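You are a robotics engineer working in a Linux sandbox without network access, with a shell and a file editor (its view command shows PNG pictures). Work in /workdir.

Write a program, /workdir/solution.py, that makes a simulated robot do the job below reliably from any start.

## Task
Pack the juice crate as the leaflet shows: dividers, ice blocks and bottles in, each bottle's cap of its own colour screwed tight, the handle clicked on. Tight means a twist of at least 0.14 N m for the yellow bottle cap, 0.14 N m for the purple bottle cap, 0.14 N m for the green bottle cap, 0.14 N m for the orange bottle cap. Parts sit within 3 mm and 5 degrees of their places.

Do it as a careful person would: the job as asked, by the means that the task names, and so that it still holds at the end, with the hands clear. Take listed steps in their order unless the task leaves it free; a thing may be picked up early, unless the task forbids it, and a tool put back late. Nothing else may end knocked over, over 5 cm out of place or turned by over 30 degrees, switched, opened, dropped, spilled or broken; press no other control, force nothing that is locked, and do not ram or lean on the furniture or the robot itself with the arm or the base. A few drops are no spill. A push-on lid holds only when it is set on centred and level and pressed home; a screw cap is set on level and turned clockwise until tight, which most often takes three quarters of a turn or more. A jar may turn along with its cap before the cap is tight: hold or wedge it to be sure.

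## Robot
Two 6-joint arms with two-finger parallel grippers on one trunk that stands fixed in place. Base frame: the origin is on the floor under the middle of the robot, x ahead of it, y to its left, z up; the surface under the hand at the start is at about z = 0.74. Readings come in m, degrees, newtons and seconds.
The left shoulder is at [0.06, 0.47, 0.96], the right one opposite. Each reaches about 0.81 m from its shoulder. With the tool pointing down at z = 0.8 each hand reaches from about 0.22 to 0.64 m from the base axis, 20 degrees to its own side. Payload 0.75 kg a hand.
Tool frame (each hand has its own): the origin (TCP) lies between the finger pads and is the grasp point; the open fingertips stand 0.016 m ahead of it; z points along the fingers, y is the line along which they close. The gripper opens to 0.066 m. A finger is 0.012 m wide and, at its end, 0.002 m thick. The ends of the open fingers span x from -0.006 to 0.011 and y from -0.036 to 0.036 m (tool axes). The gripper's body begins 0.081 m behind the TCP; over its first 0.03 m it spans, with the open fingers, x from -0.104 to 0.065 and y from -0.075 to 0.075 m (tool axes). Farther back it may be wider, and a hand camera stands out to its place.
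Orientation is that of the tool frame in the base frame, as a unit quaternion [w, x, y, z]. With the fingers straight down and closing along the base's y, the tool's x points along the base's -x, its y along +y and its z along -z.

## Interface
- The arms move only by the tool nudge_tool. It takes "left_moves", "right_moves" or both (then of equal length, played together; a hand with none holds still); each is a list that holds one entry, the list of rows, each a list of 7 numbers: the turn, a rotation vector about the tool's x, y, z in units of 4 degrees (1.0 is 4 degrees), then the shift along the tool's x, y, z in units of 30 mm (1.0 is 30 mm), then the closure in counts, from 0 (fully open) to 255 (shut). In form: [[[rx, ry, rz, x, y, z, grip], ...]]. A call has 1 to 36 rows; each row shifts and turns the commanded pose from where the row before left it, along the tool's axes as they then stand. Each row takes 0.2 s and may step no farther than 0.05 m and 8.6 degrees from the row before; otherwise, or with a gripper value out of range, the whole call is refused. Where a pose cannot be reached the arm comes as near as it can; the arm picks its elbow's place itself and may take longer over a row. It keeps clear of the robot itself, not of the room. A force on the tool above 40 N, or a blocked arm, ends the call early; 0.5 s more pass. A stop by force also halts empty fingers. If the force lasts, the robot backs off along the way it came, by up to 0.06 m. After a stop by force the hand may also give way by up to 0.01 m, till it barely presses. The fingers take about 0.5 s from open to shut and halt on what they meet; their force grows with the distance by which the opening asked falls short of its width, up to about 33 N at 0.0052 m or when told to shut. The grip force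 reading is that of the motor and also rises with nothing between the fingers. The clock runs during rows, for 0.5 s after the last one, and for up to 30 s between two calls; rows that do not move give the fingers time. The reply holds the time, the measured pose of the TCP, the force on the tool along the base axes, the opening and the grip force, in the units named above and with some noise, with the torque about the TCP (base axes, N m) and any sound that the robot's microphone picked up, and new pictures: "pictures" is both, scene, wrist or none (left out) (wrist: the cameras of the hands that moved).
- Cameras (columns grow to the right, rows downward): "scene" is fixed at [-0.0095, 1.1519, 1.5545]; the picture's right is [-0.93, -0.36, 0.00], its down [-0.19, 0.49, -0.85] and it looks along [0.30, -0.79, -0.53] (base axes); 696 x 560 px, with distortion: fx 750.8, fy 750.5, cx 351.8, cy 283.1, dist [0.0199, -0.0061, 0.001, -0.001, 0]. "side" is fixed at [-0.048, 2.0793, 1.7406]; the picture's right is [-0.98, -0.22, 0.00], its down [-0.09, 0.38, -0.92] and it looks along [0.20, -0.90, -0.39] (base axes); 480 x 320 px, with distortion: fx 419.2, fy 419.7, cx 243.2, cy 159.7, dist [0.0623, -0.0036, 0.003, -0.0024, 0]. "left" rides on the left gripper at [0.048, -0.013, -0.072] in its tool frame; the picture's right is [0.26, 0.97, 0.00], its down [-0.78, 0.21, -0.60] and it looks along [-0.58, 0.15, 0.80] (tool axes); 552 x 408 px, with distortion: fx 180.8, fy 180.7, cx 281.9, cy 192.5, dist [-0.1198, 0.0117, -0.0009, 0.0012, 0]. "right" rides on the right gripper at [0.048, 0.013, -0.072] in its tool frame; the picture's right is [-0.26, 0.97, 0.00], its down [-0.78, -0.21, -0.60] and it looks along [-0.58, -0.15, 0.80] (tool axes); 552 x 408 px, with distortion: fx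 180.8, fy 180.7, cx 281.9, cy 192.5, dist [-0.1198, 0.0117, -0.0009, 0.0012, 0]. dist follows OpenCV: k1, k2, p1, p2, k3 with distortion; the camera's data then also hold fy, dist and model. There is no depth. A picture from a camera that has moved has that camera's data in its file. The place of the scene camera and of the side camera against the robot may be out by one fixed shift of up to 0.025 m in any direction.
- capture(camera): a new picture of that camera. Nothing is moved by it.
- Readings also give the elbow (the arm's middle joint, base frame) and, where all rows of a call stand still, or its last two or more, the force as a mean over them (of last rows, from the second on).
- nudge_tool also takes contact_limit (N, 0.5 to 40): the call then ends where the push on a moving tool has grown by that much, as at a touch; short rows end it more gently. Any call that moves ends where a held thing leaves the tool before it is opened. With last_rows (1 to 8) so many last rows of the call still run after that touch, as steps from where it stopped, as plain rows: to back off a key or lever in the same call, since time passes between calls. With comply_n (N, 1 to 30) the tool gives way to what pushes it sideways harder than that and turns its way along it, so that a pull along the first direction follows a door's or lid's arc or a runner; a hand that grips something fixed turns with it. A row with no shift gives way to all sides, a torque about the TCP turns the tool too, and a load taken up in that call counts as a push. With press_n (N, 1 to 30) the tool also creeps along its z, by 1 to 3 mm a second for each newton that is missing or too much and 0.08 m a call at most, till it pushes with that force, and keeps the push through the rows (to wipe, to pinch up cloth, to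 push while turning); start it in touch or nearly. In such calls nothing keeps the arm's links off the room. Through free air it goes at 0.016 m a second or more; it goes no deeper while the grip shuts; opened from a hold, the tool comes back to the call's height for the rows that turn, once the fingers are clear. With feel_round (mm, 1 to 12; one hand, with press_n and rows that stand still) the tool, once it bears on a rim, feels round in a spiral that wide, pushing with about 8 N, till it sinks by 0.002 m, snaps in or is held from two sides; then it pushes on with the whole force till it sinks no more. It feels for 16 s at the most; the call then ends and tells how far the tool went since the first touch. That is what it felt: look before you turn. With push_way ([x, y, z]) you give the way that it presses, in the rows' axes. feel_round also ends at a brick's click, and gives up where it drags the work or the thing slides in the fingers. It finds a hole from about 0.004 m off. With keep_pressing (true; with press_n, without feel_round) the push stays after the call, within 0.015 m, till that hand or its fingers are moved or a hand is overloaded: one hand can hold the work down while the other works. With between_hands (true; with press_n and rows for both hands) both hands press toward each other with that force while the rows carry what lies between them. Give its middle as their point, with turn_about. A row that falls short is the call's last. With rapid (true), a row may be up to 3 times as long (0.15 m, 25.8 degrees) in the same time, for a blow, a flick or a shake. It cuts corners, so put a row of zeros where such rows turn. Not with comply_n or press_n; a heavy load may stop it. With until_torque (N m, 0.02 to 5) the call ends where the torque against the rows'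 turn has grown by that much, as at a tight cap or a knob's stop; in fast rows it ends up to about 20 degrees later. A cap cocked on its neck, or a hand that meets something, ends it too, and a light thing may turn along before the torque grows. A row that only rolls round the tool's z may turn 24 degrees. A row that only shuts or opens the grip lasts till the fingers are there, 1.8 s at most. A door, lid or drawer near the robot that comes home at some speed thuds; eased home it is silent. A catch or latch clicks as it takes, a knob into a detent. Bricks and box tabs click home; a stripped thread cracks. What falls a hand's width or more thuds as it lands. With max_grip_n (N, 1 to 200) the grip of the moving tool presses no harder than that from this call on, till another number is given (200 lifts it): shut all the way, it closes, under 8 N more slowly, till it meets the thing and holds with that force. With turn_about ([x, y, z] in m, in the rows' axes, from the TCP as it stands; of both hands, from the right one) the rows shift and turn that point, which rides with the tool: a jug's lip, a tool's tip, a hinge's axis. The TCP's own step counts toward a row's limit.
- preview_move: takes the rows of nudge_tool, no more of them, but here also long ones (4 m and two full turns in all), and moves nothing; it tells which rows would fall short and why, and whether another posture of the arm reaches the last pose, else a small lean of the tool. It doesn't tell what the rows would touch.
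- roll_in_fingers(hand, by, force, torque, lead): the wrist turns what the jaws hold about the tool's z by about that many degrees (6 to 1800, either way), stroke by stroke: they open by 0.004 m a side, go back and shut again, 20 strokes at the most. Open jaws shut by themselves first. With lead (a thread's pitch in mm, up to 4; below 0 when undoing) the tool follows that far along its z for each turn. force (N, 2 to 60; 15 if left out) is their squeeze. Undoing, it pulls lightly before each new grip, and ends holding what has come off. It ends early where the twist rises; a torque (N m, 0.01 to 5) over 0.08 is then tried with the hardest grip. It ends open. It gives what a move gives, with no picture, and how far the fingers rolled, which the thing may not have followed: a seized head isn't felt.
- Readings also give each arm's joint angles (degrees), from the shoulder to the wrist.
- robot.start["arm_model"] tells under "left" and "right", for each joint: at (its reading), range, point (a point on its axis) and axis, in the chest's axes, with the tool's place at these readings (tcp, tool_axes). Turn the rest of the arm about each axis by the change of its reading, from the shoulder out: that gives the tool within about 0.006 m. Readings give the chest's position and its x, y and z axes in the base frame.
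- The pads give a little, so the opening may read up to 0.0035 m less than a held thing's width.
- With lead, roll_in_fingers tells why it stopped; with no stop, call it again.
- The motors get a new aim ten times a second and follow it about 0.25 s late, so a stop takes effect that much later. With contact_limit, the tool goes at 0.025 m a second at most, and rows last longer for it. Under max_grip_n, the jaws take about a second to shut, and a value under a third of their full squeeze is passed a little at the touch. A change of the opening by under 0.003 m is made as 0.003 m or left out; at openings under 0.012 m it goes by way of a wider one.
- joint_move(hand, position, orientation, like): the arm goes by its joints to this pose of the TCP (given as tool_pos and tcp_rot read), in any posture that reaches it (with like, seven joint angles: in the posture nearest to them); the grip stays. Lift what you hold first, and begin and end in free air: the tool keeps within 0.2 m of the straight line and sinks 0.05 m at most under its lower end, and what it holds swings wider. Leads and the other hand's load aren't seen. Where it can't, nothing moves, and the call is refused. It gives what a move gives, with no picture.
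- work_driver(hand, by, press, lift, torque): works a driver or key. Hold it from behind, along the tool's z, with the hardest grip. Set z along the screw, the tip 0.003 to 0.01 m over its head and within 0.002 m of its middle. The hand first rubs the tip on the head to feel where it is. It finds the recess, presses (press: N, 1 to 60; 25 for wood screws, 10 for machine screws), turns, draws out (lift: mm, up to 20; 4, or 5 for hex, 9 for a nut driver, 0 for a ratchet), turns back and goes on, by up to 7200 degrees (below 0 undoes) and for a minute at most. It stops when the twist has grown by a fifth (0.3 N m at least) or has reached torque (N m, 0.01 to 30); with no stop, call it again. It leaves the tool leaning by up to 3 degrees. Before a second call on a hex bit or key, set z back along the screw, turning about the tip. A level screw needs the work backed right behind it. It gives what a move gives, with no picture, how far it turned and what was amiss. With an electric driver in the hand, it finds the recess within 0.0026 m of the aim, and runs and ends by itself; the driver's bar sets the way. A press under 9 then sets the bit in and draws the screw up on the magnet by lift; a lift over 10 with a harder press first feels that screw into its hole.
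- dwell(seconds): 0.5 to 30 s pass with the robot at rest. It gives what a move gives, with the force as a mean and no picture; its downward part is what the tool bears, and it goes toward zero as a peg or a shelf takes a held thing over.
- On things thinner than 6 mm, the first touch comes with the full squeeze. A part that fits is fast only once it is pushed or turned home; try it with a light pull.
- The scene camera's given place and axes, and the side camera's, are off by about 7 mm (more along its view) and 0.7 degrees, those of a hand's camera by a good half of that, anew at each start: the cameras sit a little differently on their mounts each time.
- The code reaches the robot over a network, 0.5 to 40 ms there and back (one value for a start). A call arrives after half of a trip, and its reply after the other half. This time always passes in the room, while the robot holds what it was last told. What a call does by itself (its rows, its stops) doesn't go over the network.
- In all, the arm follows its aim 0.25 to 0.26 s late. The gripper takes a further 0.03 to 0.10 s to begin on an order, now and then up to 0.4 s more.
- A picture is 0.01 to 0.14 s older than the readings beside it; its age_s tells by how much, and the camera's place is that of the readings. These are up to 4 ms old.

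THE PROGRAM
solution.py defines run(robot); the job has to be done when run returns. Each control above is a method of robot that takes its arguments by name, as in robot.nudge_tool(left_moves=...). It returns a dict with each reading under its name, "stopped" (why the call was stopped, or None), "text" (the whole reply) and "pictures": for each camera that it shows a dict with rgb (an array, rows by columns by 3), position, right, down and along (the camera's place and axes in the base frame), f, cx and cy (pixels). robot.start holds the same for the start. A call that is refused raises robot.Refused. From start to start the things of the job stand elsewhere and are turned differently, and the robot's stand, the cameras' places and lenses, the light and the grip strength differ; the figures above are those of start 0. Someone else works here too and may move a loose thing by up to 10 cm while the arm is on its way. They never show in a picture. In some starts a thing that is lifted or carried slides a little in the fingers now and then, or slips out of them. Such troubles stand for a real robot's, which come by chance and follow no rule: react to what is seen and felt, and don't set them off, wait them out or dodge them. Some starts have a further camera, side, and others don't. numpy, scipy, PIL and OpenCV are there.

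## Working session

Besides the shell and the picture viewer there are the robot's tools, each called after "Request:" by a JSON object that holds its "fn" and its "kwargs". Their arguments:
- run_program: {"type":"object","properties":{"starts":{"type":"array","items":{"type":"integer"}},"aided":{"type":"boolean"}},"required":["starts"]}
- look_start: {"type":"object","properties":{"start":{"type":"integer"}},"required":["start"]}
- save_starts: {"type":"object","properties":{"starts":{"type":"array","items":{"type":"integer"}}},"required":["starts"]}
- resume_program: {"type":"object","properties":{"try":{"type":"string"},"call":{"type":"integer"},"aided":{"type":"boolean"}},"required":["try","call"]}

Start 0 reads:
t: 0.0
left_tool_pos: [0.2722, 0.0961, 1.0577]
left_tcp_rot: [-0.004, 0.002, 1.0, 0.007]
left_force: [-0.1, -0.7, 0.9]
left_torque: [0.03, -0.03, 0.0]
left_width: 0.066
left_finger_force: 0.1
left_joint angles: [60.4, 14.8, 0.0, 70.9, 0.1, 95.3, 60.2]
left_elbow: [0.1259, 0.3528, 1.2349]
right_tool_pos: [0.2687, -0.1057, 1.0745]
right_tcp_rot: [-0.003, -0.002, 1.0, -0.007]
right_force: [0.2, 0.6, 0.4]
right_torque: [-0.05, -0.02, 0.01]
right_width: 0.066
right_finger_force: 0.1
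right_joint angles: [60.2, 12.9, 0.0, 70.4, 0.0, 97.6, 60.0]
right_elbow: [0.1221, -0.3621, 1.2387]
chest position: [-0.0, -0.0001, 0.96]
chest axes: [[1.0, 0.0, 0.0], [0.0, 1.0, 0.0], [0.0, 0.0, 1.0]]
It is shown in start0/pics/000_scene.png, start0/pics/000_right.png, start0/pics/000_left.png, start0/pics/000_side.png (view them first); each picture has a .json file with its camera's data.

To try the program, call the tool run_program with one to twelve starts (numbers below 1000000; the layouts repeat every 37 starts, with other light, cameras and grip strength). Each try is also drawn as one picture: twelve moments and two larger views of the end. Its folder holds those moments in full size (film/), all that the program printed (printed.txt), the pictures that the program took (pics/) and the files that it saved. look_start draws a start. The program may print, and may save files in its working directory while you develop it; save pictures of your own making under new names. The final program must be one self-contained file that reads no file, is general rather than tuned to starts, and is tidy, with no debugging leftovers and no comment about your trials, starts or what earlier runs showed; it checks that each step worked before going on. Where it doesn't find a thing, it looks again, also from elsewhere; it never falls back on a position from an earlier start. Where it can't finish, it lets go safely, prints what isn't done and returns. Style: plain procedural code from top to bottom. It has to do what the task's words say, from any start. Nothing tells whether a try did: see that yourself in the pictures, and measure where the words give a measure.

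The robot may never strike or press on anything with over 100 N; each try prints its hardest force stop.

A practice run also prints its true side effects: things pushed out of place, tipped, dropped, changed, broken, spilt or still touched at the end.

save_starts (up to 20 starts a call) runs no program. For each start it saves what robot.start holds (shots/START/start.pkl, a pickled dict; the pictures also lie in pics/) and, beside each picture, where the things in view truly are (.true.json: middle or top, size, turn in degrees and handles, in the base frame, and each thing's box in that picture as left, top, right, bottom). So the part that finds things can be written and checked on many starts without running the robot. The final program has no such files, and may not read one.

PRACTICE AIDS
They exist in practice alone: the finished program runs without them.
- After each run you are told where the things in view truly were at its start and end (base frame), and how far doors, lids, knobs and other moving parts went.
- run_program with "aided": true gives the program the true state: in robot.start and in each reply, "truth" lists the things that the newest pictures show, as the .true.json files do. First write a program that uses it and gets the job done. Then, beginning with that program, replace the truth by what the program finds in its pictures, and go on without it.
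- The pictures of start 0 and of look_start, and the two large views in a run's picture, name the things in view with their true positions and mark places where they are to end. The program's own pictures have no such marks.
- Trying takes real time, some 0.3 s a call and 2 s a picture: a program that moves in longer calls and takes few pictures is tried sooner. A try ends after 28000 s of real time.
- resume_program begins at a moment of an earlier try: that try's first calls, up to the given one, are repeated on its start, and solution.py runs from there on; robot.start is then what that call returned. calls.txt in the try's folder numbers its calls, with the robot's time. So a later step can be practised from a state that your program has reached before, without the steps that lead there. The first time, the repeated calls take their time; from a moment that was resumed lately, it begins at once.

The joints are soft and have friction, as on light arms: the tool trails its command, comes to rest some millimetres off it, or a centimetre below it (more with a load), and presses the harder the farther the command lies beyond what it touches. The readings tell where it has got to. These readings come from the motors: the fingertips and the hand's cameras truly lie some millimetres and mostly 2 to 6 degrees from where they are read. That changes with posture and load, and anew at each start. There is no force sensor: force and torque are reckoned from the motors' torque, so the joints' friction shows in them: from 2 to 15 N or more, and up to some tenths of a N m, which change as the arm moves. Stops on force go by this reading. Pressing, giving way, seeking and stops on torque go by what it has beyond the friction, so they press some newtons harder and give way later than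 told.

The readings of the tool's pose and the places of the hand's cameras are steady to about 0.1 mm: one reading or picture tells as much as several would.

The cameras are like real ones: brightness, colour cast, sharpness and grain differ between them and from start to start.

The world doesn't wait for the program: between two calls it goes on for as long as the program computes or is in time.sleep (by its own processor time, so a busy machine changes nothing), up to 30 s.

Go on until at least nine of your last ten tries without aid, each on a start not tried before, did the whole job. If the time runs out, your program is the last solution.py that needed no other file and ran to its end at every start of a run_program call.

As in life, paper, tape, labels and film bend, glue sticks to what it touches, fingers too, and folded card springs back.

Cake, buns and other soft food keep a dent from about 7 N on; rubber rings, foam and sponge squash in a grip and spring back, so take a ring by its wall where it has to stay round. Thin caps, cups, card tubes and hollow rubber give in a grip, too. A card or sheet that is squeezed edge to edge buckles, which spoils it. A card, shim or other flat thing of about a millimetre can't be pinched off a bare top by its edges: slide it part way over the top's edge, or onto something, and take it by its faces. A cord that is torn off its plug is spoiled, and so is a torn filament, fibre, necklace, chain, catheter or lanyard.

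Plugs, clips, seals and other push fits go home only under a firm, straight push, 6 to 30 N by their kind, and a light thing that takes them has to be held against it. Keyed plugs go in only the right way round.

```bash
cd /workdir; ls -laR . | head -50; nproc; free -g; python3 -c "import sys, numpy, scipy, cv2, PIL; print(sys.version, numpy.__version__, scipy.__version__, cv2.__version__)"
```

```text
.:
total 16
drwxr-xr-x  4 agent agent 4096 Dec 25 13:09 .
drwxr-xr-x 22 root  root  4096 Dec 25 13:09 ..
drwxr-xr-x  2 agent agent 4096 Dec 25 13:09 pics
drwxr-xr-x  3 agent agent 4096 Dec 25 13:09 start0

./pics:
total 8
drwxr-xr-x 2 agent agent 4096 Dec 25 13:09 .
drwxr-xr-x 4 agent agent 4096 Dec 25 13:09 ..

./start0:
total 12
drwxr-xr-x 3 agent agent 4096 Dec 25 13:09 .
drwxr-xr-x 4 agent agent 4096 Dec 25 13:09 ..
drwxr-xr-x 2 agent agent 4096 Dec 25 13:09 pics

./start0/pics:
total 1376
drwxr-xr-x 2 agent agent   4096 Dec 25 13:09 .
drwxr-xr-x 3 agent agent   4096 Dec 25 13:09 ..
-rw-r--r-- 1 agent agent    275 Jan  1  1970 000_left.json
-rw-r--r-- 1 agent agent 339633 Jan  1  1970 000_left.png
-rw-r--r-- 1 agent agent    280 Jan  1  1970 000_right.json
-rw-r--r-- 1 agent agent 273908 Jan  1  1970 000_right.png
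-rw-r--r-- 1 agent agent    277 Jan  1  1970 000_scene.json
-rw-r--r-- 1 agent agent 522633 Jan  1  1970 000_scene.png
-rw-r--r-- 1 agent agent    277 Jan  1  1970 000_side.json
-rw-r--r-- 1 agent agent 242192 Jan  1  1970 000_side.png
2
               total        used        free      shared  buff/cache   available
Mem:               3           0           3           0           0           3
Swap:              0           0           0
3.13.15 (main, Aug  5 2026, 12:25:43) [GCC 15.3.0] 2.3.5 1.16.1 4.12.0
```

View /workdir/start0/pics/000_scene.png

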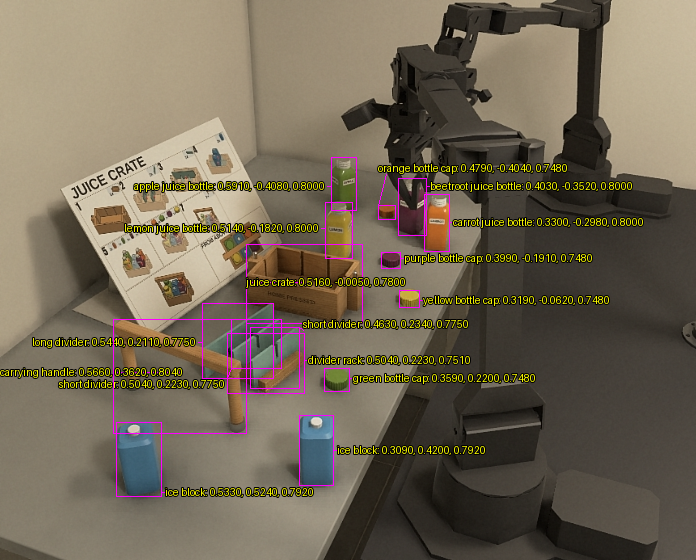

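View /workdir/start0/pics/000_right.png

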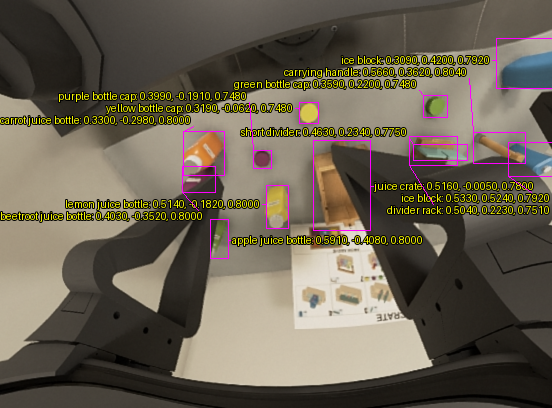

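View /workdir/start0/pics/000_left.png

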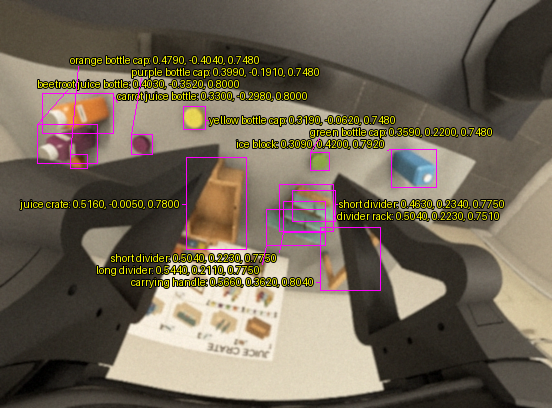

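View /workdir/start0/pics/000_side.png

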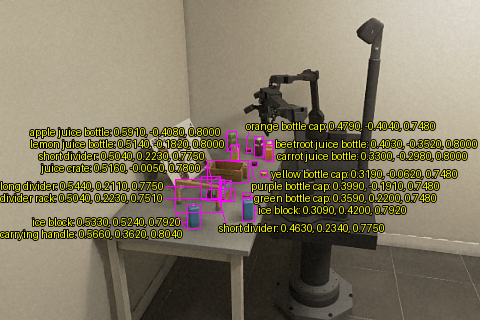

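Request:
{"fn": "save_starts", "kwargs": {"starts": [0,1,2,3,4,5,6,7,8,9,10,11,12,13,14,15,16,17,18,19]}}

```text
shots/0: start.pkl, pics/000_scene.true.json, pics/000_right.true.json, pics/000_left.true.json, pics/000_side.true.json
shots/1: start.pkl, pics/000_scene.true.json, pics/000_right.true.json, pics/000_left.true.json, pics/000_side.true.json
shots/2: start.pkl, pics/000_scene.true.json, pics/000_right.true.json, pics/000_left.true.json, pics/000_side.true.json
shots/3: start.pkl, pics/000_scene.true.json, pics/000_right.true.json, pics/000_left.true.json, pics/000_side.true.json
shots/4: start.pkl, pics/000_scene.true.json, pics/000_right.true.json, pics/000_left.true.json, pics/000_side.true.json
shots/5: start.pkl, pics/000_scene.true.json, pics/000_right.true.json, pics/000_left.true.json, pics/000_side.true.json
shots/6: start.pkl, pics/000_scene.true.json, pics/000_right.true.json, pics/000_left.true.json, pics/000_side.true.json
shots/7: start.pkl, pics/000_scene.true.json, pics/000_right.true.json, pics/000_left.true.json, pics/000_side.true.json
shots/8: start.pkl, pics/000_scene.true.json, pics/000_right.true.json, pics/000_left.true.json, pics/000_side.true.json
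shots/9: start.pkl, pics/000_scene.true.json, pics/000_right.true.json, pics/000_left.true.json, pics/000_side.true.json
shots/10: start.pkl, pics/000_scene.true.json, pics/000_right.true.json, pics/000_left.true.json, pics/000_side.true.json
shots/11: start.pkl, pics/000_scene.true.json, pics/000_right.true.json, pics/000_left.true.json, pics/000_side.true.json
shots/12: start.pkl, pics/000_scene.true.json, pics/000_right.true.json, pics/000_left.true.json, pics/000_side.true.json
shots/13: start.pkl, pics/000_scene.true.json, pics/000_right.true.json, pics/000_left.true.json, pics/000_side.true.json
shots/14: start.pkl, pics/000_scene.true.json, pics/000_right.true.json, pics/000_left.true.json, pics/000_side.true.json
shots/15: start.pkl, pics/000_scene.true.json, pics/000_right.true.json, pics/000_left.true.json, pics/000_side.true.json
shots/16: start.pkl, pics/000_scene.true.json, pics/000_right.true.json, pics/000_left.true.json, pics/000_side.true.json
shots/17: start.pkl, pics/000_scene.true.json, pics/000_right.true.json, pics/000_left.true.json, pics/000_side.true.json
shots/18: start.pkl, pics/000_scene.true.json, pics/000_right.true.json, pics/000_left.true.json, pics/000_side.true.json
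shots/19: start.pkl, pics/000_scene.true.json, pics/000_right.true.json, pics/000_left.true.json, pics/000_side.true.json
```

```bash
cd /workdir; cat start0/pics/*.json; pip list 2>/dev/null
```

```text
{"position": [0.2243, 0.0826, 1.131], "right": [-0.2534, 0.9673, 0.0139], "down": [0.781, 0.1961, 0.5929], "along": [0.5708, 0.1611, -0.8052], "f": 180.8, "cx": 281.9, "cy": 192.5, "fy": 180.7, "dist": [-0.1198, 0.0117, -0.0009, 0.0012, 0], "model": "radial", "age_s": 0.029}{"position": [0.2212, -0.0918, 1.1475], "right": [0.2524, 0.9675, -0.0159], "down": [0.7801, -0.1938, 0.5949], "along": [0.5725, -0.1625, -0.8037], "f": 180.8, "cx": 281.9, "cy": 192.5, "fy": 180.7, "dist": [-0.1198, 0.0117, -0.0009, 0.0012, 0], "model": "radial", "age_s": 0.016}{"position": [-0.0095, 1.1519, 1.5545], "right": [-0.9343, -0.3564, 0.0], "down": [-0.1876, 0.4918, -0.8502], "along": [0.3031, -0.7944, -0.5264], "f": 750.8, "cx": 351.8, "cy": 283.1, "fy": 750.5, "dist": [0.0199, -0.0061, 0.001, -0.001, 0], "model": "radial", "age_s": 0.024}{"position": [-0.048, 2.0793, 1.7406], "right": [-0.9756, -0.2198, 0.0], "down": [-0.0861, 0.3821, -0.9201], "along": [0.2022, -0.8976, -0.3917], "f": 419.2, "cx": 243.2, "cy": 159.7, "fy": 419.7, "dist": [0.0623, -0.0036, 0.003, -0.0024, 0], "model": "radial", "age_s": 0.046}
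```

```bash
cd /workdir; ls -R shots/0; cat shots/0/pics/000_scene.true.json; python3 -c "
import pickle
s=pickle.load(open('shots/0/start.pkl','rb'))
for k,v in s.items():
    if k=='pictures':
        for c,p in v.items(): print(c,{a:(b.shape if a=='rgb' else b) for a,b in p.items()})
    else: print(k,repr(v))
"
```

```text
shots/0:
pics
start.pkl

shots/0/pics:
000_left.json
000_left.png
000_left.true.json
000_right.json
000_right.png
000_right.true.json
000_scene.json
000_scene.png
000_scene.true.json
000_side.json
000_side.png
000_side.true.json
{"time_s": 0.0, "things": [{"name": "juice crate", "centre": [0.516, -0.005, 0.78], "size": [0.23, 0.129, 0.08], "yaw": -179.0, "tilt": 0, "foot_top_z": [0.74, 0.82], "box": [246, 244, 362, 323]}, {"name": "short divider", "centre": [0.463, 0.234, 0.775], "size": [0.116, 0.005, 0.058], "yaw": -105.0, "tilt": 0, "foot_top_z": [0.746, 0.804], "box": [250, 327, 299, 388]}, {"name": "short divider", "centre": [0.504, 0.223, 0.775], "size": [0.116, 0.005, 0.058], "yaw": -105.0, "tilt": 0, "foot_top_z": [0.746, 0.804], "box": [231, 319, 281, 368]}, {"name": "long divider", "centre": [0.544, 0.211, 0.775], "size": [0.173, 0.005, 0.058], "yaw": -105.0, "tilt": 0, "foot_top_z": [0.746, 0.804], "box": [202, 303, 273, 378]}, {"name": "ice block", "centre": [0.533, 0.524, 0.792], "size": [0.047, 0.047, 0.104], "yaw": -147.0, "tilt": 0, "foot_top_z": [0.74, 0.844], "box": [116, 422, 161, 496]}, {"name": "ice block", "centre": [0.309, 0.42, 0.792], "size": [0.047, 0.047, 0.104], "yaw": 22.0, "tilt": 0, "foot_top_z": [0.74, 0.844], "box": [299, 415, 333, 485]}, {"name": "lemon juice bottle", "centre": [0.514, -0.182, 0.8], "size": [0.048, 0.048, 0.121], "yaw": 7.0, "tilt": 0, "foot_top_z": [0.74, 0.861], "box": [325, 202, 352, 258]}, {"name":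 "beetroot juice bottle", "centre": [0.403, -0.352, 0.8], "size": [0.048, 0.048, 0.121], "yaw": -16.0, "tilt": 0, "foot_top_z": [0.74, 0.861], "box": [398, 178, 426, 235]}, {"name": "apple juice bottle", "centre": [0.591, -0.408, 0.8], "size": [0.048, 0.048, 0.121], "yaw": -127.0, "tilt": 0, "foot_top_z": [0.74, 0.861], "box": [331, 157, 356, 210]}, {"name": "carrot juice bottle", "centre": [0.33, -0.298, 0.8], "size": [0.048, 0.048, 0.121], "yaw": -168.0, "tilt": 0, "foot_top_z": [0.74, 0.861], "box": [424, 194, 449, 251]}, {"name": "yellow bottle cap", "centre": [0.319, -0.062, 0.748], "size": [0.04, 0.04, 0.017], "yaw": 84.0, "tilt": 0, "foot_top_z": [0.74, 0.757], "box": [399, 290, 419, 307]}, {"name": "purple bottle cap", "centre": [0.399, -0.191, 0.748], "size": [0.04, 0.04, 0.017], "yaw": 66.0, "tilt": 0, "foot_top_z": [0.74, 0.757], "box": [381, 252, 400, 268]}, {"name": "green bottle cap", "centre": [0.359, 0.22, 0.748], "size": [0.04, 0.04, 0.017], "yaw": -174.0, "tilt": 0, "foot_top_z": [0.74, 0.757], "box": [324, 368, 349, 391]}, {"name": "orange bottle cap", "centre": [0.479, -0.404, 0.748], "size": [0.04, 0.04, 0.017], "yaw": 169.0, "tilt": 0, "foot_top_z": [0.74, 0.757], "box": [378, 205, 395, 219]}, {"name": "carrying handle", "centre": [0.566, 0.362, 0.804], "size": [0.232, 0.024, 0.128], "yaw": -7.0, "tilt": 0, "foot_top_z": [0.74, 0.868], "box": [113, 319, 246, 433]}, {"name": "divider rack", "centre": [0.504, 0.223, 0.751], "size": [0.1, 0.124, 0.022], "yaw": -105.0, "tilt": 0, "foot_top_z": [0.74, 0.762], "box": [227, 333, 304, 393]}]}stopped None
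text 't: 0.0\nleft_tool_pos: [0.2722, 0.0961, 1.0577]\nleft_tcp_rot: [-0.004, 0.002, 1.0, 0.007]\nleft_force: [-0.1, -0.7, 0.9]\nleft_torque: [0.03, -0.03, 0.0]\nleft_width: 0.066\nleft_finger_force: 0.1\nleft_joint angles: [60.4, 14.8, 0.0, 70.9, 0.1, 95.3, 60.2]\nleft_elbow: [0.1259, 0.3528, 1.2349]\nright_tool_pos: [0.2687, -0.1057, 1.0745]\nright_tcp_rot: [-0.003, -0.002, 1.0, -0.007]\nright_force: [0.2, 0.6, 0.4]\nright_torque: [-0.05, -0.02, 0.01]\nright_width: 0.066\nright_finger_force: 0.1\nright_joint angles: [60.2, 12.9, 0.0, 70.4, 0.0, 97.6, 60.0]\nright_elbow: [0.1221, -0.3621, 1.2387]\nchest position: [-0.0, -0.0001, 0.96]\nchest axes: [[1.0, 0.0, 0.0], [0.0, 1.0, 0.0], [0.0, 0.0, 1.0]]'
t 0.0
left_tool_pos [0.2722, 0.0961, 1.0577]
left_tcp_rot [-0.004, 0.002, 1.0, 0.007]
left_force [-0.1, -0.7, 0.9]
left_torque [0.03, -0.03, 0.0]
left_width 0.066
left_finger_force 0.1
left_joint angles [60.4, 14.8, 0.0, 70.9, 0.1, 95.3, 60.2]
left_elbow [0.1259, 0.3528, 1.2349]
right_tool_pos [0.2687, -0.1057, 1.0745]
right_tcp_rot [-0.003, -0.002, 1.0, -0.007]
right_force [0.2, 0.6, 0.4]
right_torque [-0.05, -0.02, 0.01]
right_width 0.066
right_finger_force 0.1
right_joint angles [60.2, 12.9, 0.0, 70.4, 0.0, 97.6, 60.0]
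right_elbow [0.1221, -0.3621, 1.2387]
chest position [-0.0, -0.0001, 0.96]
chest axes [[1.0, 0.0, 0.0], [0.0, 1.0, 0.0], [0.0, 0.0, 1.0]]
scene {'position': array([-0.0095,  1.1519,  1.5545]), 'right': array([-0.9343, -0.3564,  0.    ]), 'down': array([-0.1876,  0.4918, -0.8502]), 'along': array([ 0.3031, -0.7944, -0.5264]), 'f': 750.8, 'cx': 351.8, 'cy': 283.1, 'fy': 750.5, 'dist': array([ 0.0199, -0.0061,  0.001 , -0.001 ,  0.    ]), 'model': 'radial', 'age_s': 0.024, 'rgb': (560, 696, 3)}
right {'position': array([ 0.2212, -0.0918,  1.1475]), 'right': array([ 0.2524,  0.9675, -0.0159]), 'down': array([ 0.7801, -0.1938,  0.5949]), 'along': array([ 0.5725, -0.1625, -0.8037]), 'f': 180.8, 'cx': 281.9, 'cy': 192.5, 'fy': 180.7, 'dist': array([-0.1198,  0.0117, -0.0009,  0.0012,  0.    ]), 'model': 'radial', 'age_s': 0.016, 'rgb': (408, 552, 3)}
left {'position': array([0.2243, 0.0826, 1.131 ]), 'right': array([-0.2534,  0.9673,  0.0139]), 'down': array([0.781 , 0.1961, 0.5929]), 'along': array([ 0.5708,  0.1611, -0.8052]), 'f': 180.8, 'cx': 281.9, 'cy': 192.5, 'fy': 180.7, 'dist': array([-0.1198,  0.0117, -0.0009,  0.0012,  0.    ]), 'model': 'radial', 'age_s': 0.029, 'rgb': (408, 552, 3)}
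side {'position': array([-0.048 ,  2.0793,  1.7406]), 'right': array([-0.9756, -0.2198,  0.    ]), 'down': array([-0.0861,  0.3821, -0.9201]), 'along': array([ 0.2022, -0.8976, -0.3917]), 'f': 419.2, 'cx': 243.2, 'cy': 159.7, 'fy': 419.7, 'dist': array([ 0.0623, -0.0036,  0.003 , -0.0024,  0.    ]), 'model': 'radial', 'age_s': 0.046, 'rgb': (320, 480, 3)}
arm_model {'left': {'at': [60.38, 14.77, 0.0, 70.87, 0.1, 95.32, 60.19], 'range': [[-175.0, 175.0], [-104.0, 70.0], [0.0, 0.0], [2.0, 178.0], [-175.0, 175.0], [-105.0, 126.0], [-175.0, 175.0]], 'point': [[0.06, 0.47, -0.048], [0.06, 0.47, 0.0], [0.06, 0.47, 0.0], [0.1262, 0.3535, 0.2749], [0.2248, 0.1801, 0.2901], [0.2741, 0.0934, 0.2977], [0.2731, 0.0949, 0.193]], 'axis': [[0.0, 0.0, -1.0], [0.8693, 0.4942, 0.0], [0.0, 0.0, 0.0], [0.8693, 0.4942, 0.0], [-0.4928, 0.8668, -0.076], [0.8694, 0.4941, -0.0017], [0.0098, -0.0137, 0.9999]], 'slides': [False, False, False, False, False, False, False], 'tcp': [0.2722, 0.0962, 0.098], 'tool_axes': [[-1.0, 0.0027, 0.009], [0.0029, 0.9999, 0.0137], [-0.009, 0.0137, -0.9999]]}, 'right': {'at': [60.2, 12.85, 0.0, 70.44, 0.03, 97.59, 59.97], 'range': [[-175.0, 175.0], [-104.0, 70.0], [0.0, 0.0], [2.0, 178.0], [-175.0, 175.0], [-105.0, 126.0], [-175.0, 175.0]], 'point': [[0.06, -0.47, -0.0481], [0.06, -0.47, 0.0], [0.06, -0.47, 0.0], [0.122, -0.3617, 0.2792], [0.2207, -0.1893, 0.3026], [0.2701, -0.1032, 0.3142], [0.2692, -0.1045, 0.2095]], 'axis': [[0.0, 0.0, 1.0], [-0.8678, 0.497, 0.0], [0.0, 0.0, 0.0], [-0.8678, 0.497, 0.0], [0.4936, 0.8618, 0.1167], [-0.8678, 0.4969, 0.0005], [-0.0081, -0.0131, -0.9999]], 'slides': [False, False, False, False, False, False, False], 'tcp': [0.2686, -0.1058, 0.1145], 'tool_axes': [[-1.0, -0.0032, 0.0073], [-0.0033, 0.9999, -0.0131], [-0.0073, -0.0131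, -0.9999]]}}
```

```bash
cd /workdir; mkdir -p v; python3 -c "
import pickle,cv2,numpy as np
s=pickle.load(open('shots/0/start.pkl','rb'))
im=s['pictures']['scene']['rgb'][:,:,::-1]
cv2.imwrite('v/a.png',cv2.resize(im[100:520,40:480],None,fx=3,fy=3,interpolation=cv2.INTER_CUBIC))
ims=[]
for i in range(1,7):
    s=pickle.load(open(f'shots/{i}/start.pkl','rb'))
    print(s['pictures']['scene']['position'],s['pictures']['scene']['rgb'].shape,list(s['pictures']))
    ims.append(s['pictures']['scene']['rgb'][:,:,::-1])
cv2.imwrite('v/b.png',np.vstack([np.hstack(ims[:3]),np.hstack(ims[3:])]))
"
```

```text
[0.3719 0.8093 1.4201] (560, 696, 3) ['scene', 'right', 'left', 'side']
[0.4839 0.6904 1.6763] (560, 696, 3) ['scene', 'right', 'left', 'side']
[0.1639 0.6112 1.6136] (560, 696, 3) ['scene', 'right', 'left', 'side']
[0.3192 0.7107 1.5917] (560, 696, 3) ['scene', 'right', 'left', 'side']
[0.2421 0.7317 1.5883] (560, 696, 3) ['scene', 'right', 'left', 'side']
[0.6738 0.6857 1.549 ] (560, 696, 3) ['scene', 'right', 'left', 'side']
```

View /workdir/v/a.png

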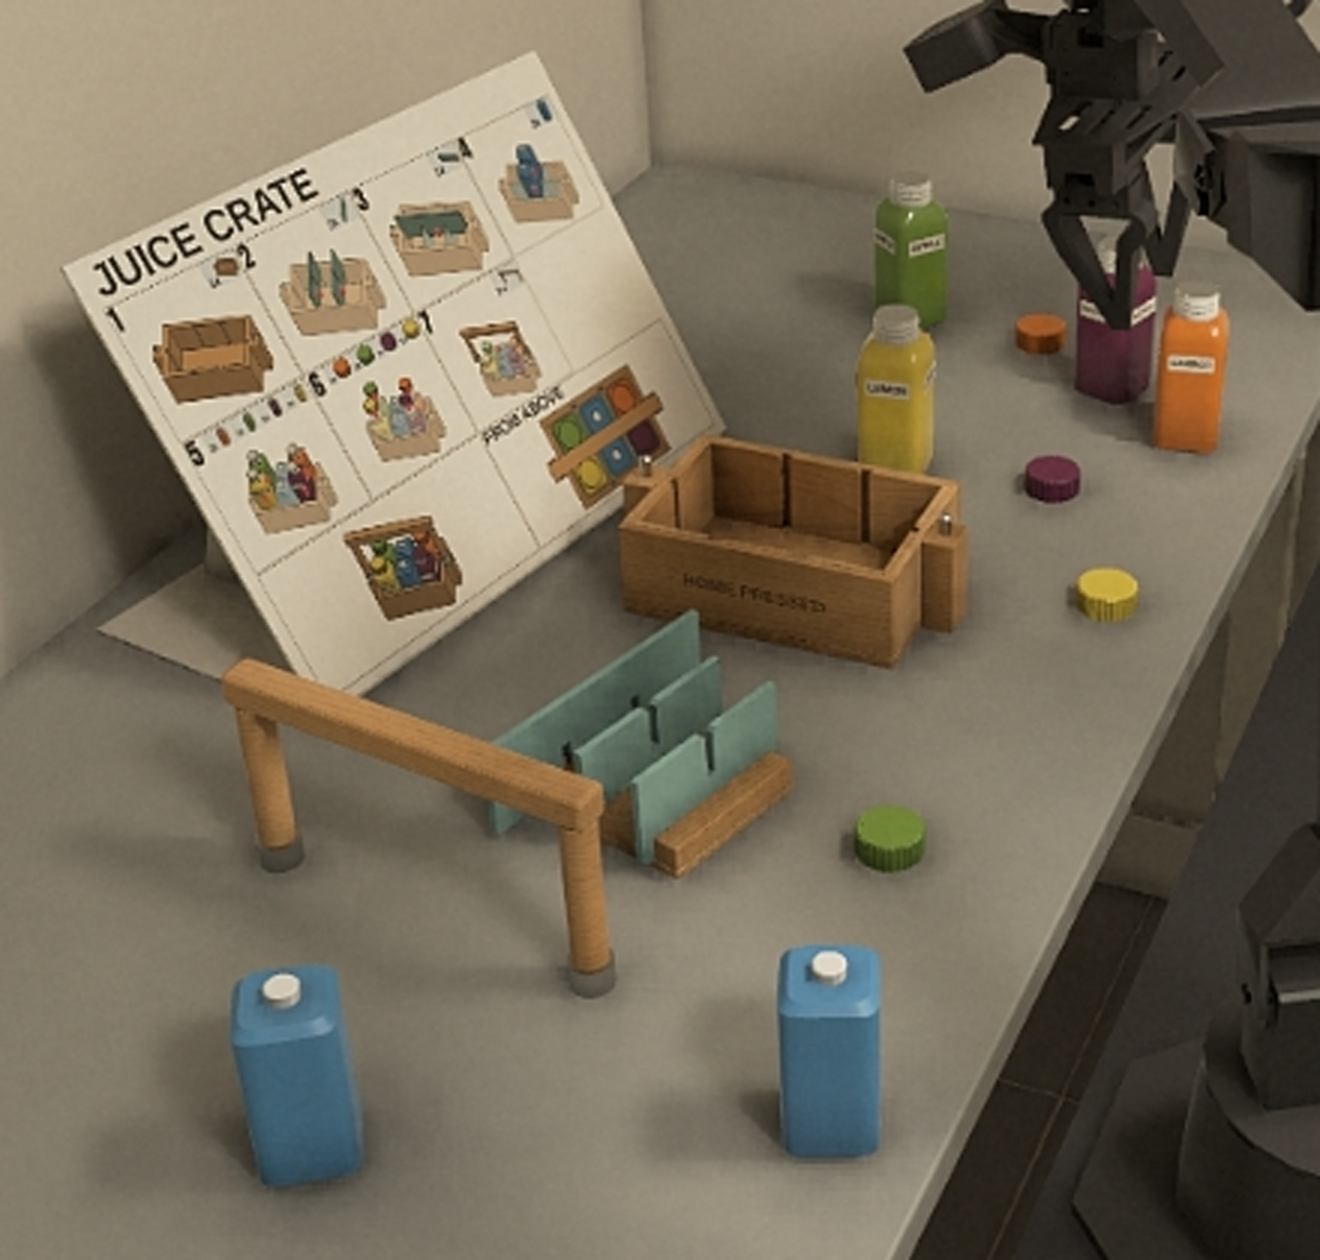

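View /workdir/v/b.png

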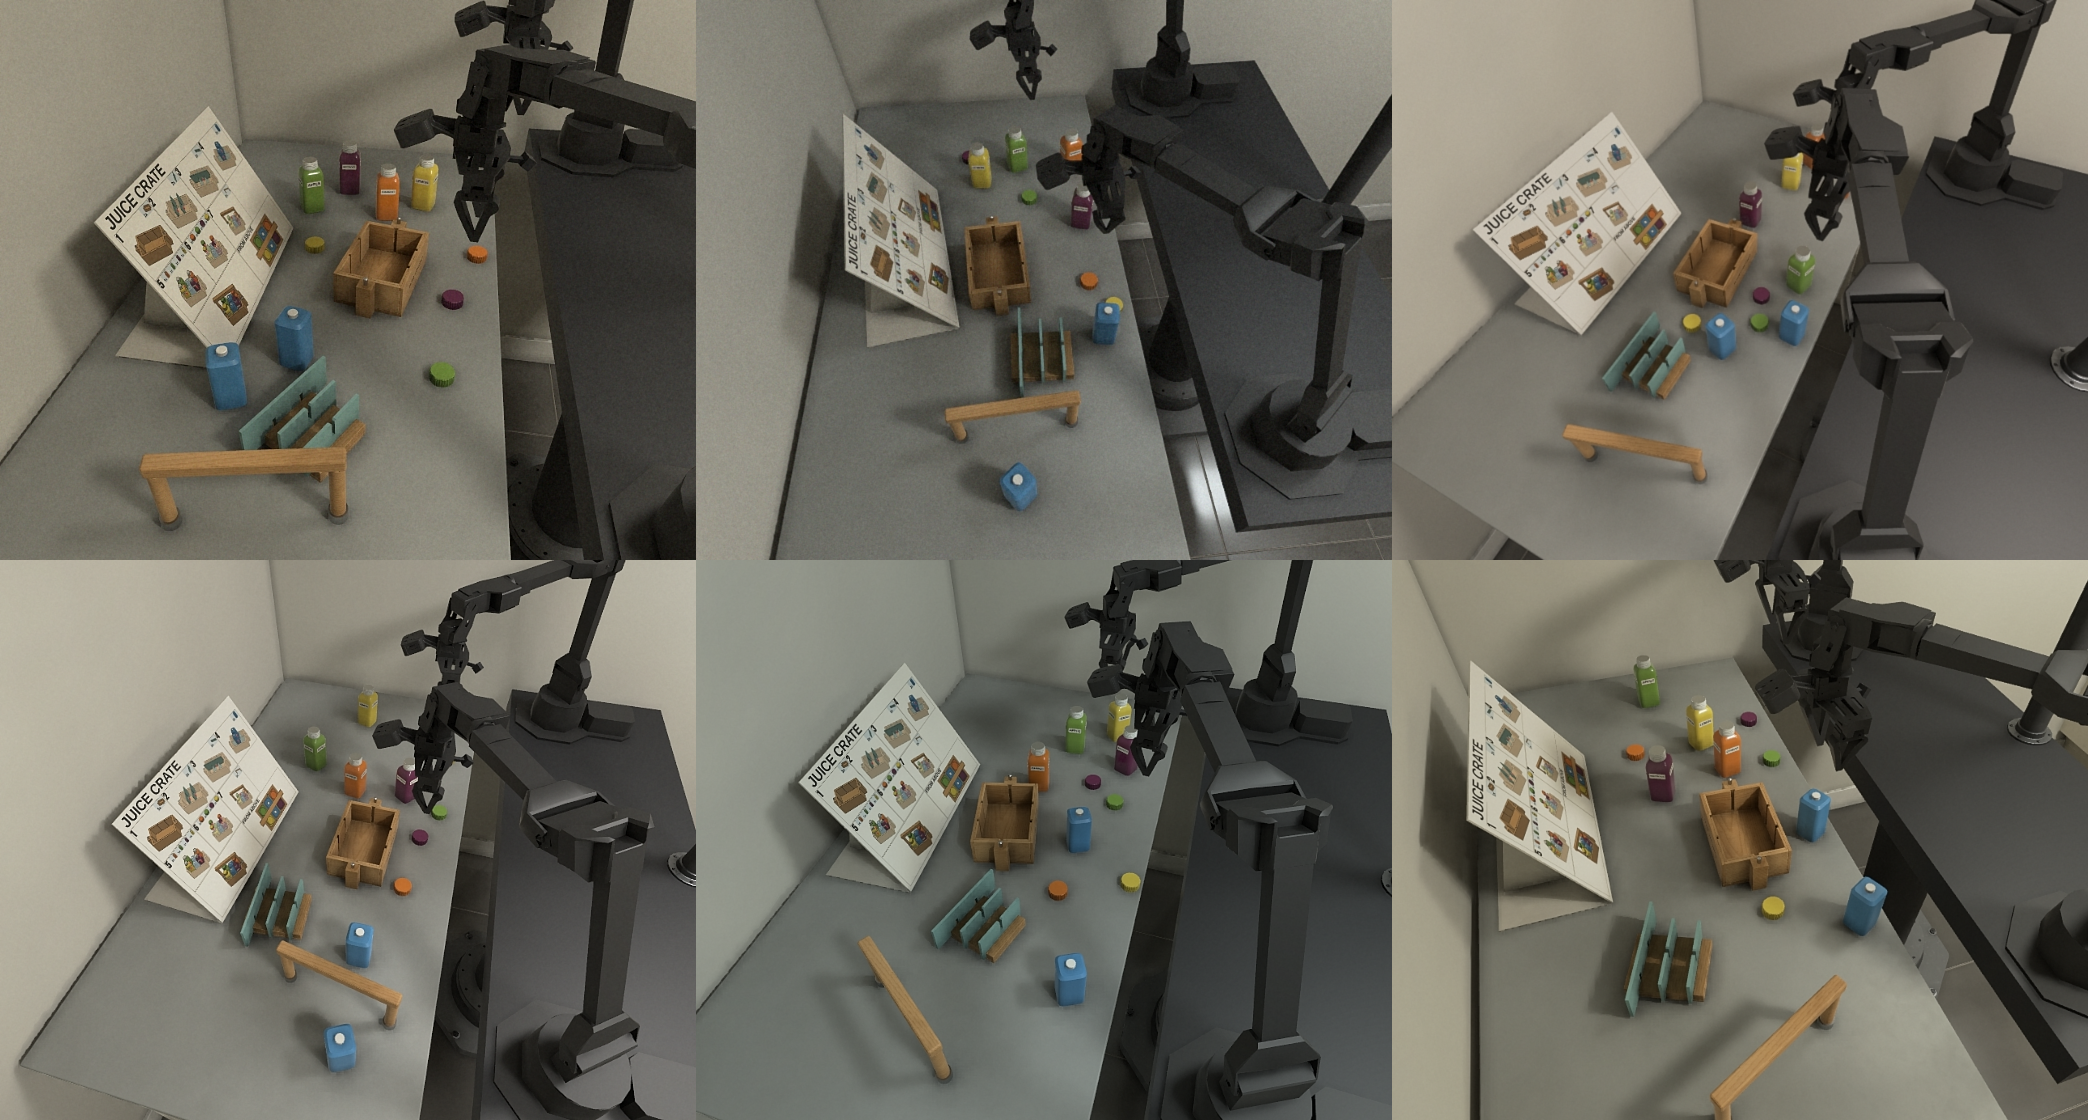

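```bash
cd /workdir; python3 -c "
import json,glob,pickle
for i in range(20):
    th={}
    for c in ['scene','side','left','right']:
        try: d=json.load(open(f'shots/{i}/pics/000_{c}.true.json'))
        except: continue
        for t in d['things']: th[(t['name'],tuple(t['centre']))]=t
    s=pickle.load(open(f'shots/{i}/start.pkl','rb'))
    print('---',i,len(th),s['pictures']['scene']['position'],s['pictures']['scene']['f'],s['left_tool_pos'],s['right_tool_pos'],s['chest position'])
    print('  '+' | '.join('%s %.3f %.3f %.0f'%(t['name'].replace(' juice bottle','B').replace(' bottle cap','C').replace(' divider','').replace('carrying ',''),t['centre'][0],t['centre'][1],t['yaw']) for k,t in sorted(th.items())))
    print('  sizes',set((t['name'].split()[-1],tuple(t['size']),tuple(t['foot_top_z'])) for t in th.values()) if i in (0,1,7) else '')
"
```

```text
--- 0 16 [-0.0095  1.1519  1.5545] 750.8 [0.2722, 0.0961, 1.0577] [0.2687, -0.1057, 1.0745] [-0.0, -0.0001, 0.96]
  appleB 0.591 -0.408 -127 | beetrootB 0.403 -0.352 -16 | carrotB 0.330 -0.298 -168 | handle 0.566 0.362 -7 | divider rack 0.504 0.223 -105 | greenC 0.359 0.220 -174 | ice block 0.309 0.420 22 | ice block 0.533 0.524 -147 | juice crate 0.516 -0.005 -179 | lemonB 0.514 -0.182 7 | long 0.544 0.211 -105 | orangeC 0.479 -0.404 169 | purpleC 0.399 -0.191 66 | short 0.463 0.234 -105 | short 0.504 0.223 -105 | yellowC 0.319 -0.062 84
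  sizes {('handle', (0.232, 0.024, 0.128), (0.74, 0.868)), ('crate', (0.23, 0.129, 0.08), (0.74, 0.82)), ('rack', (0.1, 0.124, 0.022), (0.74, 0.762)), ('cap', (0.04, 0.04, 0.017), (0.74, 0.757)), ('block', (0.047, 0.047, 0.104), (0.74, 0.844)), ('divider', (0.116, 0.005, 0.058), (0.746, 0.804)), ('bottle', (0.048, 0.048, 0.121), (0.74, 0.861)), ('divider', (0.173, 0.005, 0.058), (0.746, 0.804))}
--- 1 16 [0.3719 0.8093 1.4201] 577.4 [0.3259, 0.1363, 1.0105] [0.2616, -0.1223, 1.0829] [-0.0, -0.0001, 0.9599]
  appleB 0.663 -0.292 -60 | beetrootB 0.592 -0.388 6 | carrotB 0.492 -0.288 -170 | handle 0.566 0.457 12 | divider rack 0.527 0.322 -118 | greenC 0.347 0.181 -169 | ice block 0.582 0.181 78 | ice block 0.662 0.275 -68 | juice crate 0.471 -0.054 80 | lemonB 0.414 -0.345 166 | long 0.565 0.303 -118 | orangeC 0.292 -0.158 30 | purpleC 0.336 -0.007 178 | short 0.490 0.342 -118 | short 0.527 0.322 -118 | yellowC 0.622 -0.137 -162
  sizes {('handle', (0.232, 0.024, 0.128), (0.74, 0.868)), ('crate', (0.23, 0.129, 0.08), (0.74, 0.82)), ('rack', (0.1, 0.124, 0.022), (0.74, 0.762)), ('cap', (0.04, 0.04, 0.017), (0.74, 0.757)), ('block', (0.047, 0.047, 0.104), (0.74, 0.844)), ('divider', (0.116, 0.005, 0.058), (0.746, 0.804)), ('bottle', (0.048, 0.048, 0.121), (0.74, 0.861)), ('divider', (0.173, 0.005, 0.058), (0.746, 0.804))}
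--- 2 16 [0.4839 0.6904 1.6763] 499.9 [0.3395, 0.0953, 0.9986] [0.4403, -0.2985, 1.005] [-0.0001, -0.0001, 0.9601]
  appleB 0.478 -0.331 -165 | beetrootB 0.333 -0.115 -108 | carrotB 0.337 -0.308 19 | handle 0.523 0.388 3 | divider rack 0.464 0.246 -92 | greenC 0.455 -0.204 -173 | ice block 0.328 0.205 -100 | ice block 0.524 0.503 -141 | juice crate 0.544 0.020 -87 | lemonB 0.573 -0.278 -96 | long 0.506 0.244 -92 | orangeC 0.340 0.069 -123 | purpleC 0.606 -0.369 -22 | short 0.422 0.248 -92 | short 0.464 0.246 -92 | yellowC 0.296 0.140 171
  sizes 
--- 3 15 [0.1639 0.6112 1.6136] 460.2 [0.2774, 0.08, 1.0782] [0.3191, -0.1507, 1.0295] [-0.0, -0.0002, 0.9599]
  appleB 0.341 -0.030 -108 | beetrootB 0.536 -0.173 0 | carrotB 0.473 -0.467 -118 | handle 0.437 0.475 15 | greenC 0.377 0.111 -142 | ice block 0.302 0.105 174 | ice block 0.424 0.199 71 | juice crate 0.533 0.014 -87 | lemonB 0.496 -0.353 -81 | long 0.576 0.300 -92 | orangeC 0.353 -0.374 154 | purpleC 0.405 0.042 84 | short 0.492 0.303 -92 | short 0.534 0.301 -92 | yellowC 0.511 0.176 -13
  sizes 
--- 4 16 [0.3192 0.7107 1.5917] 447.5 [0.3417, 0.0863, 0.9942] [0.3564, -0.217, 1.0137] [-0.0, -0.0001, 0.9599]
  appleB 0.684 -0.214 66 | beetrootB 0.413 -0.155 144 | carrotB 0.548 -0.137 169 | handle 0.434 0.419 -10 | divider rack 0.609 0.278 -84 | greenC 0.317 -0.112 2 | ice block 0.402 0.515 117 | ice block 0.418 0.325 2 | juice crate 0.475 0.054 90 | lemonB 0.592 -0.453 -107 | long 0.651 0.282 -84 | orangeC 0.365 0.140 89 | purpleC 0.351 -0.015 -101 | short 0.568 0.273 -84 | short 0.609 0.278 -84 | yellowC 0.322 -0.334 -93
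  sizes 
--- 5 16 [0.2421 0.7317 1.5883] 523.3 [0.2848, 0.0454, 1.0548] [0.4045, -0.3046, 0.9996] [0.0001, 0.0002, 0.96]
  appleB 0.503 -0.349 6 | beetrootB 0.359 -0.303 65 | carrotB 0.550 -0.180 102 | handle 0.570 0.459 -34 | divider rack 0.525 0.247 -107 | greenC 0.358 -0.166 80 | ice block 0.334 0.329 116 | ice block 0.408 -0.015 -155 | juice crate 0.570 -0.009 104 | lemonB 0.408 -0.434 130 | long 0.566 0.235 -107 | orangeC 0.414 0.124 -138 | purpleC 0.424 -0.221 -23 | short 0.485 0.259 -107 | short 0.525 0.247 -107 | yellowC 0.278 0.062 -97
  sizes 
--- 6 16 [0.6738 0.6857 1.549 ] 542.4 [0.3325, 0.1183, 1.0163] [0.3129, -0.1637, 1.0696] [-0.0, -0.0, 0.9601]
  appleB 0.520 -0.486 -176 | beetrootB 0.559 -0.146 -24 | carrotB 0.406 -0.182 101 | handle 0.528 0.460 25 | divider rack 0.638 0.258 -113 | greenC 0.303 -0.179 -72 | ice block 0.303 0.048 -60 | ice block 0.304 0.270 118 | juice crate 0.441 0.035 87 | lemonB 0.438 -0.288 -73 | long 0.677 0.241 -113 | orangeC 0.590 -0.292 13 | purpleC 0.306 -0.334 -149 | short 0.600 0.275 -113 | short 0.638 0.258 -113 | yellowC 0.440 0.201 63
  sizes 
--- 7 16 [0.2478 0.8033 1.3863] 620.0 [0.2767, 0.0833, 1.0651] [0.3747, -0.1828, 1.0164] [-0.0, 0.0001, 0.96]
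  appleB 0.584 -0.348 174 | beetrootB 0.732 -0.301 120 | carrotB 0.634 -0.162 140 | handle 0.554 0.474 8 | divider rack 0.463 0.280 -64 | greenC 0.359 -0.137 -77 | ice block 0.339 0.019 85 | ice block 0.363 0.153 -129 | juice crate 0.487 0.041 -91 | lemonB 0.475 -0.256 -149 | long 0.501 0.298 -64 | orangeC 0.308 -0.060 -27 | purpleC 0.597 0.113 60 | short 0.426 0.262 -64 | short 0.463 0.280 -64 | yellowC 0.302 0.229 86
  sizes {('handle', (0.232, 0.024, 0.128), (0.74, 0.868)), ('crate', (0.23, 0.129, 0.08), (0.74, 0.82)), ('rack', (0.1, 0.124, 0.022), (0.74, 0.762)), ('cap', (0.04, 0.04, 0.017), (0.74, 0.757)), ('block', (0.047, 0.047, 0.104), (0.74, 0.844)), ('divider', (0.116, 0.005, 0.058), (0.746, 0.804)), ('bottle', (0.048, 0.048, 0.121), (0.74, 0.861)), ('divider', (0.173, 0.005, 0.058), (0.746, 0.804))}
--- 8 15 [0.2214 0.5012 1.6751] 490.8 [0.2773, 0.0793, 1.0569] [0.3506, -0.2266, 1.0312] [0.0, -0.0001, 0.96]
  appleB 0.371 -0.120 114 | beetrootB 0.521 -0.394 155 | carrotB 0.703 -0.337 97 | handle 0.621 0.473 -27 | greenC 0.516 0.145 164 | ice block 0.434 0.202 11 | ice block 0.447 0.330 124 | juice crate 0.590 -0.031 39 | lemonB 0.478 -0.293 107 | long 0.654 0.302 -108 | orangeC 0.371 -0.044 154 | purpleC 0.363 0.058 56 | short 0.574 0.327 -108 | short 0.614 0.314 -108 | yellowC 0.621 -0.194 -78
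  sizes 
--- 9 16 [0.126  0.7705 1.4162] 609.7 [0.328, 0.1289, 0.9967] [0.372, -0.1875, 1.008] [-0.0001, 0.0, 0.96]
  appleB 0.682 -0.300 22 | beetrootB 0.635 -0.005 -130 | carrotB 0.410 -0.382 157 | handle 0.479 0.471 11 | divider rack 0.561 0.282 -94 | greenC 0.418 0.281 -117 | ice block 0.306 0.402 12 | ice block 0.372 0.123 -115 | juice crate 0.502 0.020 -90 | lemonB 0.526 -0.161 -2 | long 0.603 0.279 -94 | orangeC 0.449 -0.194 140 | purpleC 0.447 -0.266 125 | short 0.519 0.284 -94 | short 0.561 0.282 -94 | yellowC 0.457 0.200 -99
  sizes 
--- 10 16 [0.7688 0.6738 1.4971] 601.1 [0.3425, 0.0832, 1.0235] [0.3012, -0.1837, 1.0988] [-0.0001, -0.0, 0.9599]
  appleB 0.540 -0.223 -149 | beetrootB 0.337 -0.471 75 | carrotB 0.343 -0.178 6 | handle 0.454 0.448 38 | divider rack 0.556 0.265 -91 | greenC 0.306 0.082 -43 | ice block 0.303 0.466 -16 | ice block 0.428 0.283 78 | juice crate 0.479 0.003 -41 | lemonB 0.512 -0.457 -70 | long 0.598 0.264 -91 | orangeC 0.542 -0.312 141 | purpleC 0.396 -0.247 14 | short 0.514 0.265 -91 | short 0.556 0.265 -91 | yellowC 0.386 0.177 130
  sizes 
--- 11 16 [-0.1363  1.3432  1.7865] 750.8 [0.3217, 0.1461, 1.0396] [0.3255, -0.1356, 1.031] [0.0002, 0.0001, 0.96]
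  appleB 0.739 -0.220 153 | beetrootB 0.622 0.011 -170 | carrotB 0.442 -0.176 73 | handle 0.519 0.478 -14 | divider rack 0.563 0.315 -113 | greenC 0.616 0.108 161 | ice block 0.367 0.315 -18 | ice block 0.371 0.209 122 | juice crate 0.490 0.018 -88 | lemonB 0.593 -0.387 -165 | long 0.602 0.299 -113 | orangeC 0.484 -0.403 163 | purpleC 0.349 -0.140 177 | short 0.524 0.331 -113 | short 0.563 0.315 -113 | yellowC 0.542 -0.160 -103
  sizes 
--- 12 15 [0.2139 0.644  1.5135] 505.3 [0.2757, 0.086, 1.0531] [0.3305, -0.1221, 1.0038] [-0.0, 0.0001, 0.96]
  appleB 0.719 -0.284 125 | beetrootB 0.357 -0.175 93 | carrotB 0.443 -0.411 -78 | handle 0.495 0.430 -2 | greenC 0.432 0.231 -4 | ice block 0.307 0.360 168 | ice block 0.403 0.309 117 | juice crate 0.477 0.037 89 | lemonB 0.535 -0.225 92 | long 0.609 0.301 -98 | orangeC 0.349 0.025 -113 | purpleC 0.587 0.044 -100 | short 0.526 0.312 -98 | short 0.567 0.306 -98 | yellowC 0.300 0.187 -88
  sizes 
--- 13 16 [0.1134 0.6041 1.468 ] 546.1 [0.2871, 0.0272, 1.0398] [0.3995, -0.4178, 1.0901] [0.0, -0.0, 0.9601]
  appleB 0.700 -0.344 -147 | beetrootB 0.360 -0.286 119 | carrotB 0.531 -0.443 7 | handle 0.507 0.357 32 | divider rack 0.594 0.171 -102 | greenC 0.326 -0.004 66 | ice block 0.375 0.082 32 | ice block 0.426 -0.038 -31 | juice crate 0.551 -0.198 -1 | lemonB 0.431 -0.398 -129 | long 0.635 0.162 -102 | orangeC 0.359 -0.387 -89 | purpleC 0.383 -0.128 17 | short 0.553 0.180 -102 | short 0.594 0.171 -102 | yellowC 0.556 0.033 11
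  sizes 
--- 14 16 [-0.3361  1.6221  2.2212] 750.8 [0.3482, 0.0533, 0.9959] [0.3393, -0.2439, 1.0286] [0.0001, -0.0001, 0.9602]
  appleB 0.504 -0.368 88 | beetrootB 0.607 -0.174 -70 | carrotB 0.373 -0.400 -20 | handle 0.495 0.469 5 | divider rack 0.602 0.274 -84 | greenC 0.270 -0.092 155 | ice block 0.371 0.261 -79 | ice block 0.382 0.150 -4 | juice crate 0.566 0.004 -71 | lemonB 0.677 -0.340 -118 | long 0.643 0.278 -84 | orangeC 0.420 -0.097 -160 | purpleC 0.343 0.022 -144 | short 0.560 0.269 -84 | short 0.602 0.274 -84 | yellowC 0.288 0.144 125
  sizes 
--- 15 16 [0.5589 0.4542 1.6674] 556.7 [0.3279, 0.1306, 1.0417] [0.3457, -0.2344, 1.0778] [-0.0001, -0.0001, 0.96]
  appleB 0.467 -0.596 175 | beetrootB 0.361 -0.303 -68 | carrotB 0.552 -0.127 4 | handle 0.437 0.351 18 | divider rack 0.560 0.184 -86 | greenC 0.251 0.021 37 | ice block 0.302 0.235 70 | ice block 0.565 -0.023 -146 | juice crate 0.410 -0.062 -101 | lemonB 0.529 -0.260 24 | long 0.602 0.187 -86 | orangeC 0.240 -0.278 -131 | purpleC 0.516 -0.369 -91 | short 0.518 0.181 -86 | short 0.560 0.184 -86 | yellowC 0.285 -0.425 -3
  sizes 
--- 16 16 [0.8648 0.3379 1.6823] 638.4 [0.3455, 0.067, 0.9685] [0.434, -0.2562, 1.0023] [-0.0, -0.0001, 0.9601]
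  appleB 0.673 -0.297 -63 | beetrootB 0.681 -0.062 123 | carrotB 0.484 -0.336 -41 | handle 0.484 0.371 19 | divider rack 0.491 0.206 -57 | greenC 0.460 0.079 175 | ice block 0.344 0.045 -15 | ice block 0.428 -0.065 48 | juice crate 0.564 -0.091 -89 | lemonB 0.469 -0.478 96 | long 0.526 0.229 -57 | orangeC 0.362 -0.167 -111 | purpleC 0.597 -0.289 152 | short 0.456 0.183 -57 | short 0.491 0.206 -57 | yellowC 0.379 -0.442 72
  sizes 
--- 17 16 [0.6771 0.686  1.4808] 689.8 [0.3463, 0.0622, 0.9704] [0.3379, -0.245, 1.0775] [-0.0001, 0.0001, 0.9599]
  appleB 0.289 -0.520 145 | beetrootB 0.528 -0.459 168 | carrotB 0.476 -0.321 -165 | handle 0.370 0.418 31 | divider rack 0.431 0.210 -109 | greenC 0.290 -0.215 39 | ice block 0.284 0.216 -88 | ice block 0.309 0.296 -72 | juice crate 0.456 -0.032 75 | lemonB 0.377 -0.286 62 | long 0.471 0.196 -109 | orangeC 0.463 -0.231 -96 | purpleC 0.294 -0.315 4 | short 0.391 0.224 -109 | short 0.431 0.210 -109 | yellowC 0.300 -0.077 23
  sizes 
--- 18 16 [0.1473 0.6764 1.9559] 750.8 [0.3741, 0.1845, 0.9943] [0.3341, -0.1126, 1.0135] [-0.0, -0.0, 0.96]
  appleB 0.599 -0.233 -5 | beetrootB 0.693 -0.213 157 | carrotB 0.316 -0.089 82 | handle 0.499 0.415 -7 | divider rack 0.559 0.287 -113 | greenC 0.396 0.234 179 | ice block 0.337 0.021 32 | ice block 0.353 0.306 -43 | juice crate 0.525 0.029 -156 | lemonB 0.445 -0.146 123 | long 0.598 0.271 -113 | orangeC 0.388 -0.462 125 | purpleC 0.352 -0.212 124 | short 0.520 0.303 -113 | short 0.559 0.287 -113 | yellowC 0.356 -0.304 -23
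  sizes 
--- 19 16 [0.3231 0.7523 1.4636] 553.9 [0.2705, 0.1016, 1.0653] [0.3222, -0.1441, 1.0152] [0.0, -0.0001, 0.9601]
  appleB 0.556 -0.370 -93 | beetrootB 0.483 -0.163 51 | carrotB 0.396 -0.302 53 | handle 0.554 0.467 5 | divider rack 0.495 0.295 -85 | greenC 0.360 -0.063 45 | ice block 0.335 0.248 40 | ice block 0.363 0.134 43 | juice crate 0.497 0.021 -95 | lemonB 0.537 -0.247 16 | long 0.537 0.298 -85 | orangeC 0.361 -0.202 100 | purpleC 0.652 -0.059 -93 | short 0.453 0.291 -85 | short 0.495 0.295 -85 | yellowC 0.580 -0.155 171
  sizes 
```

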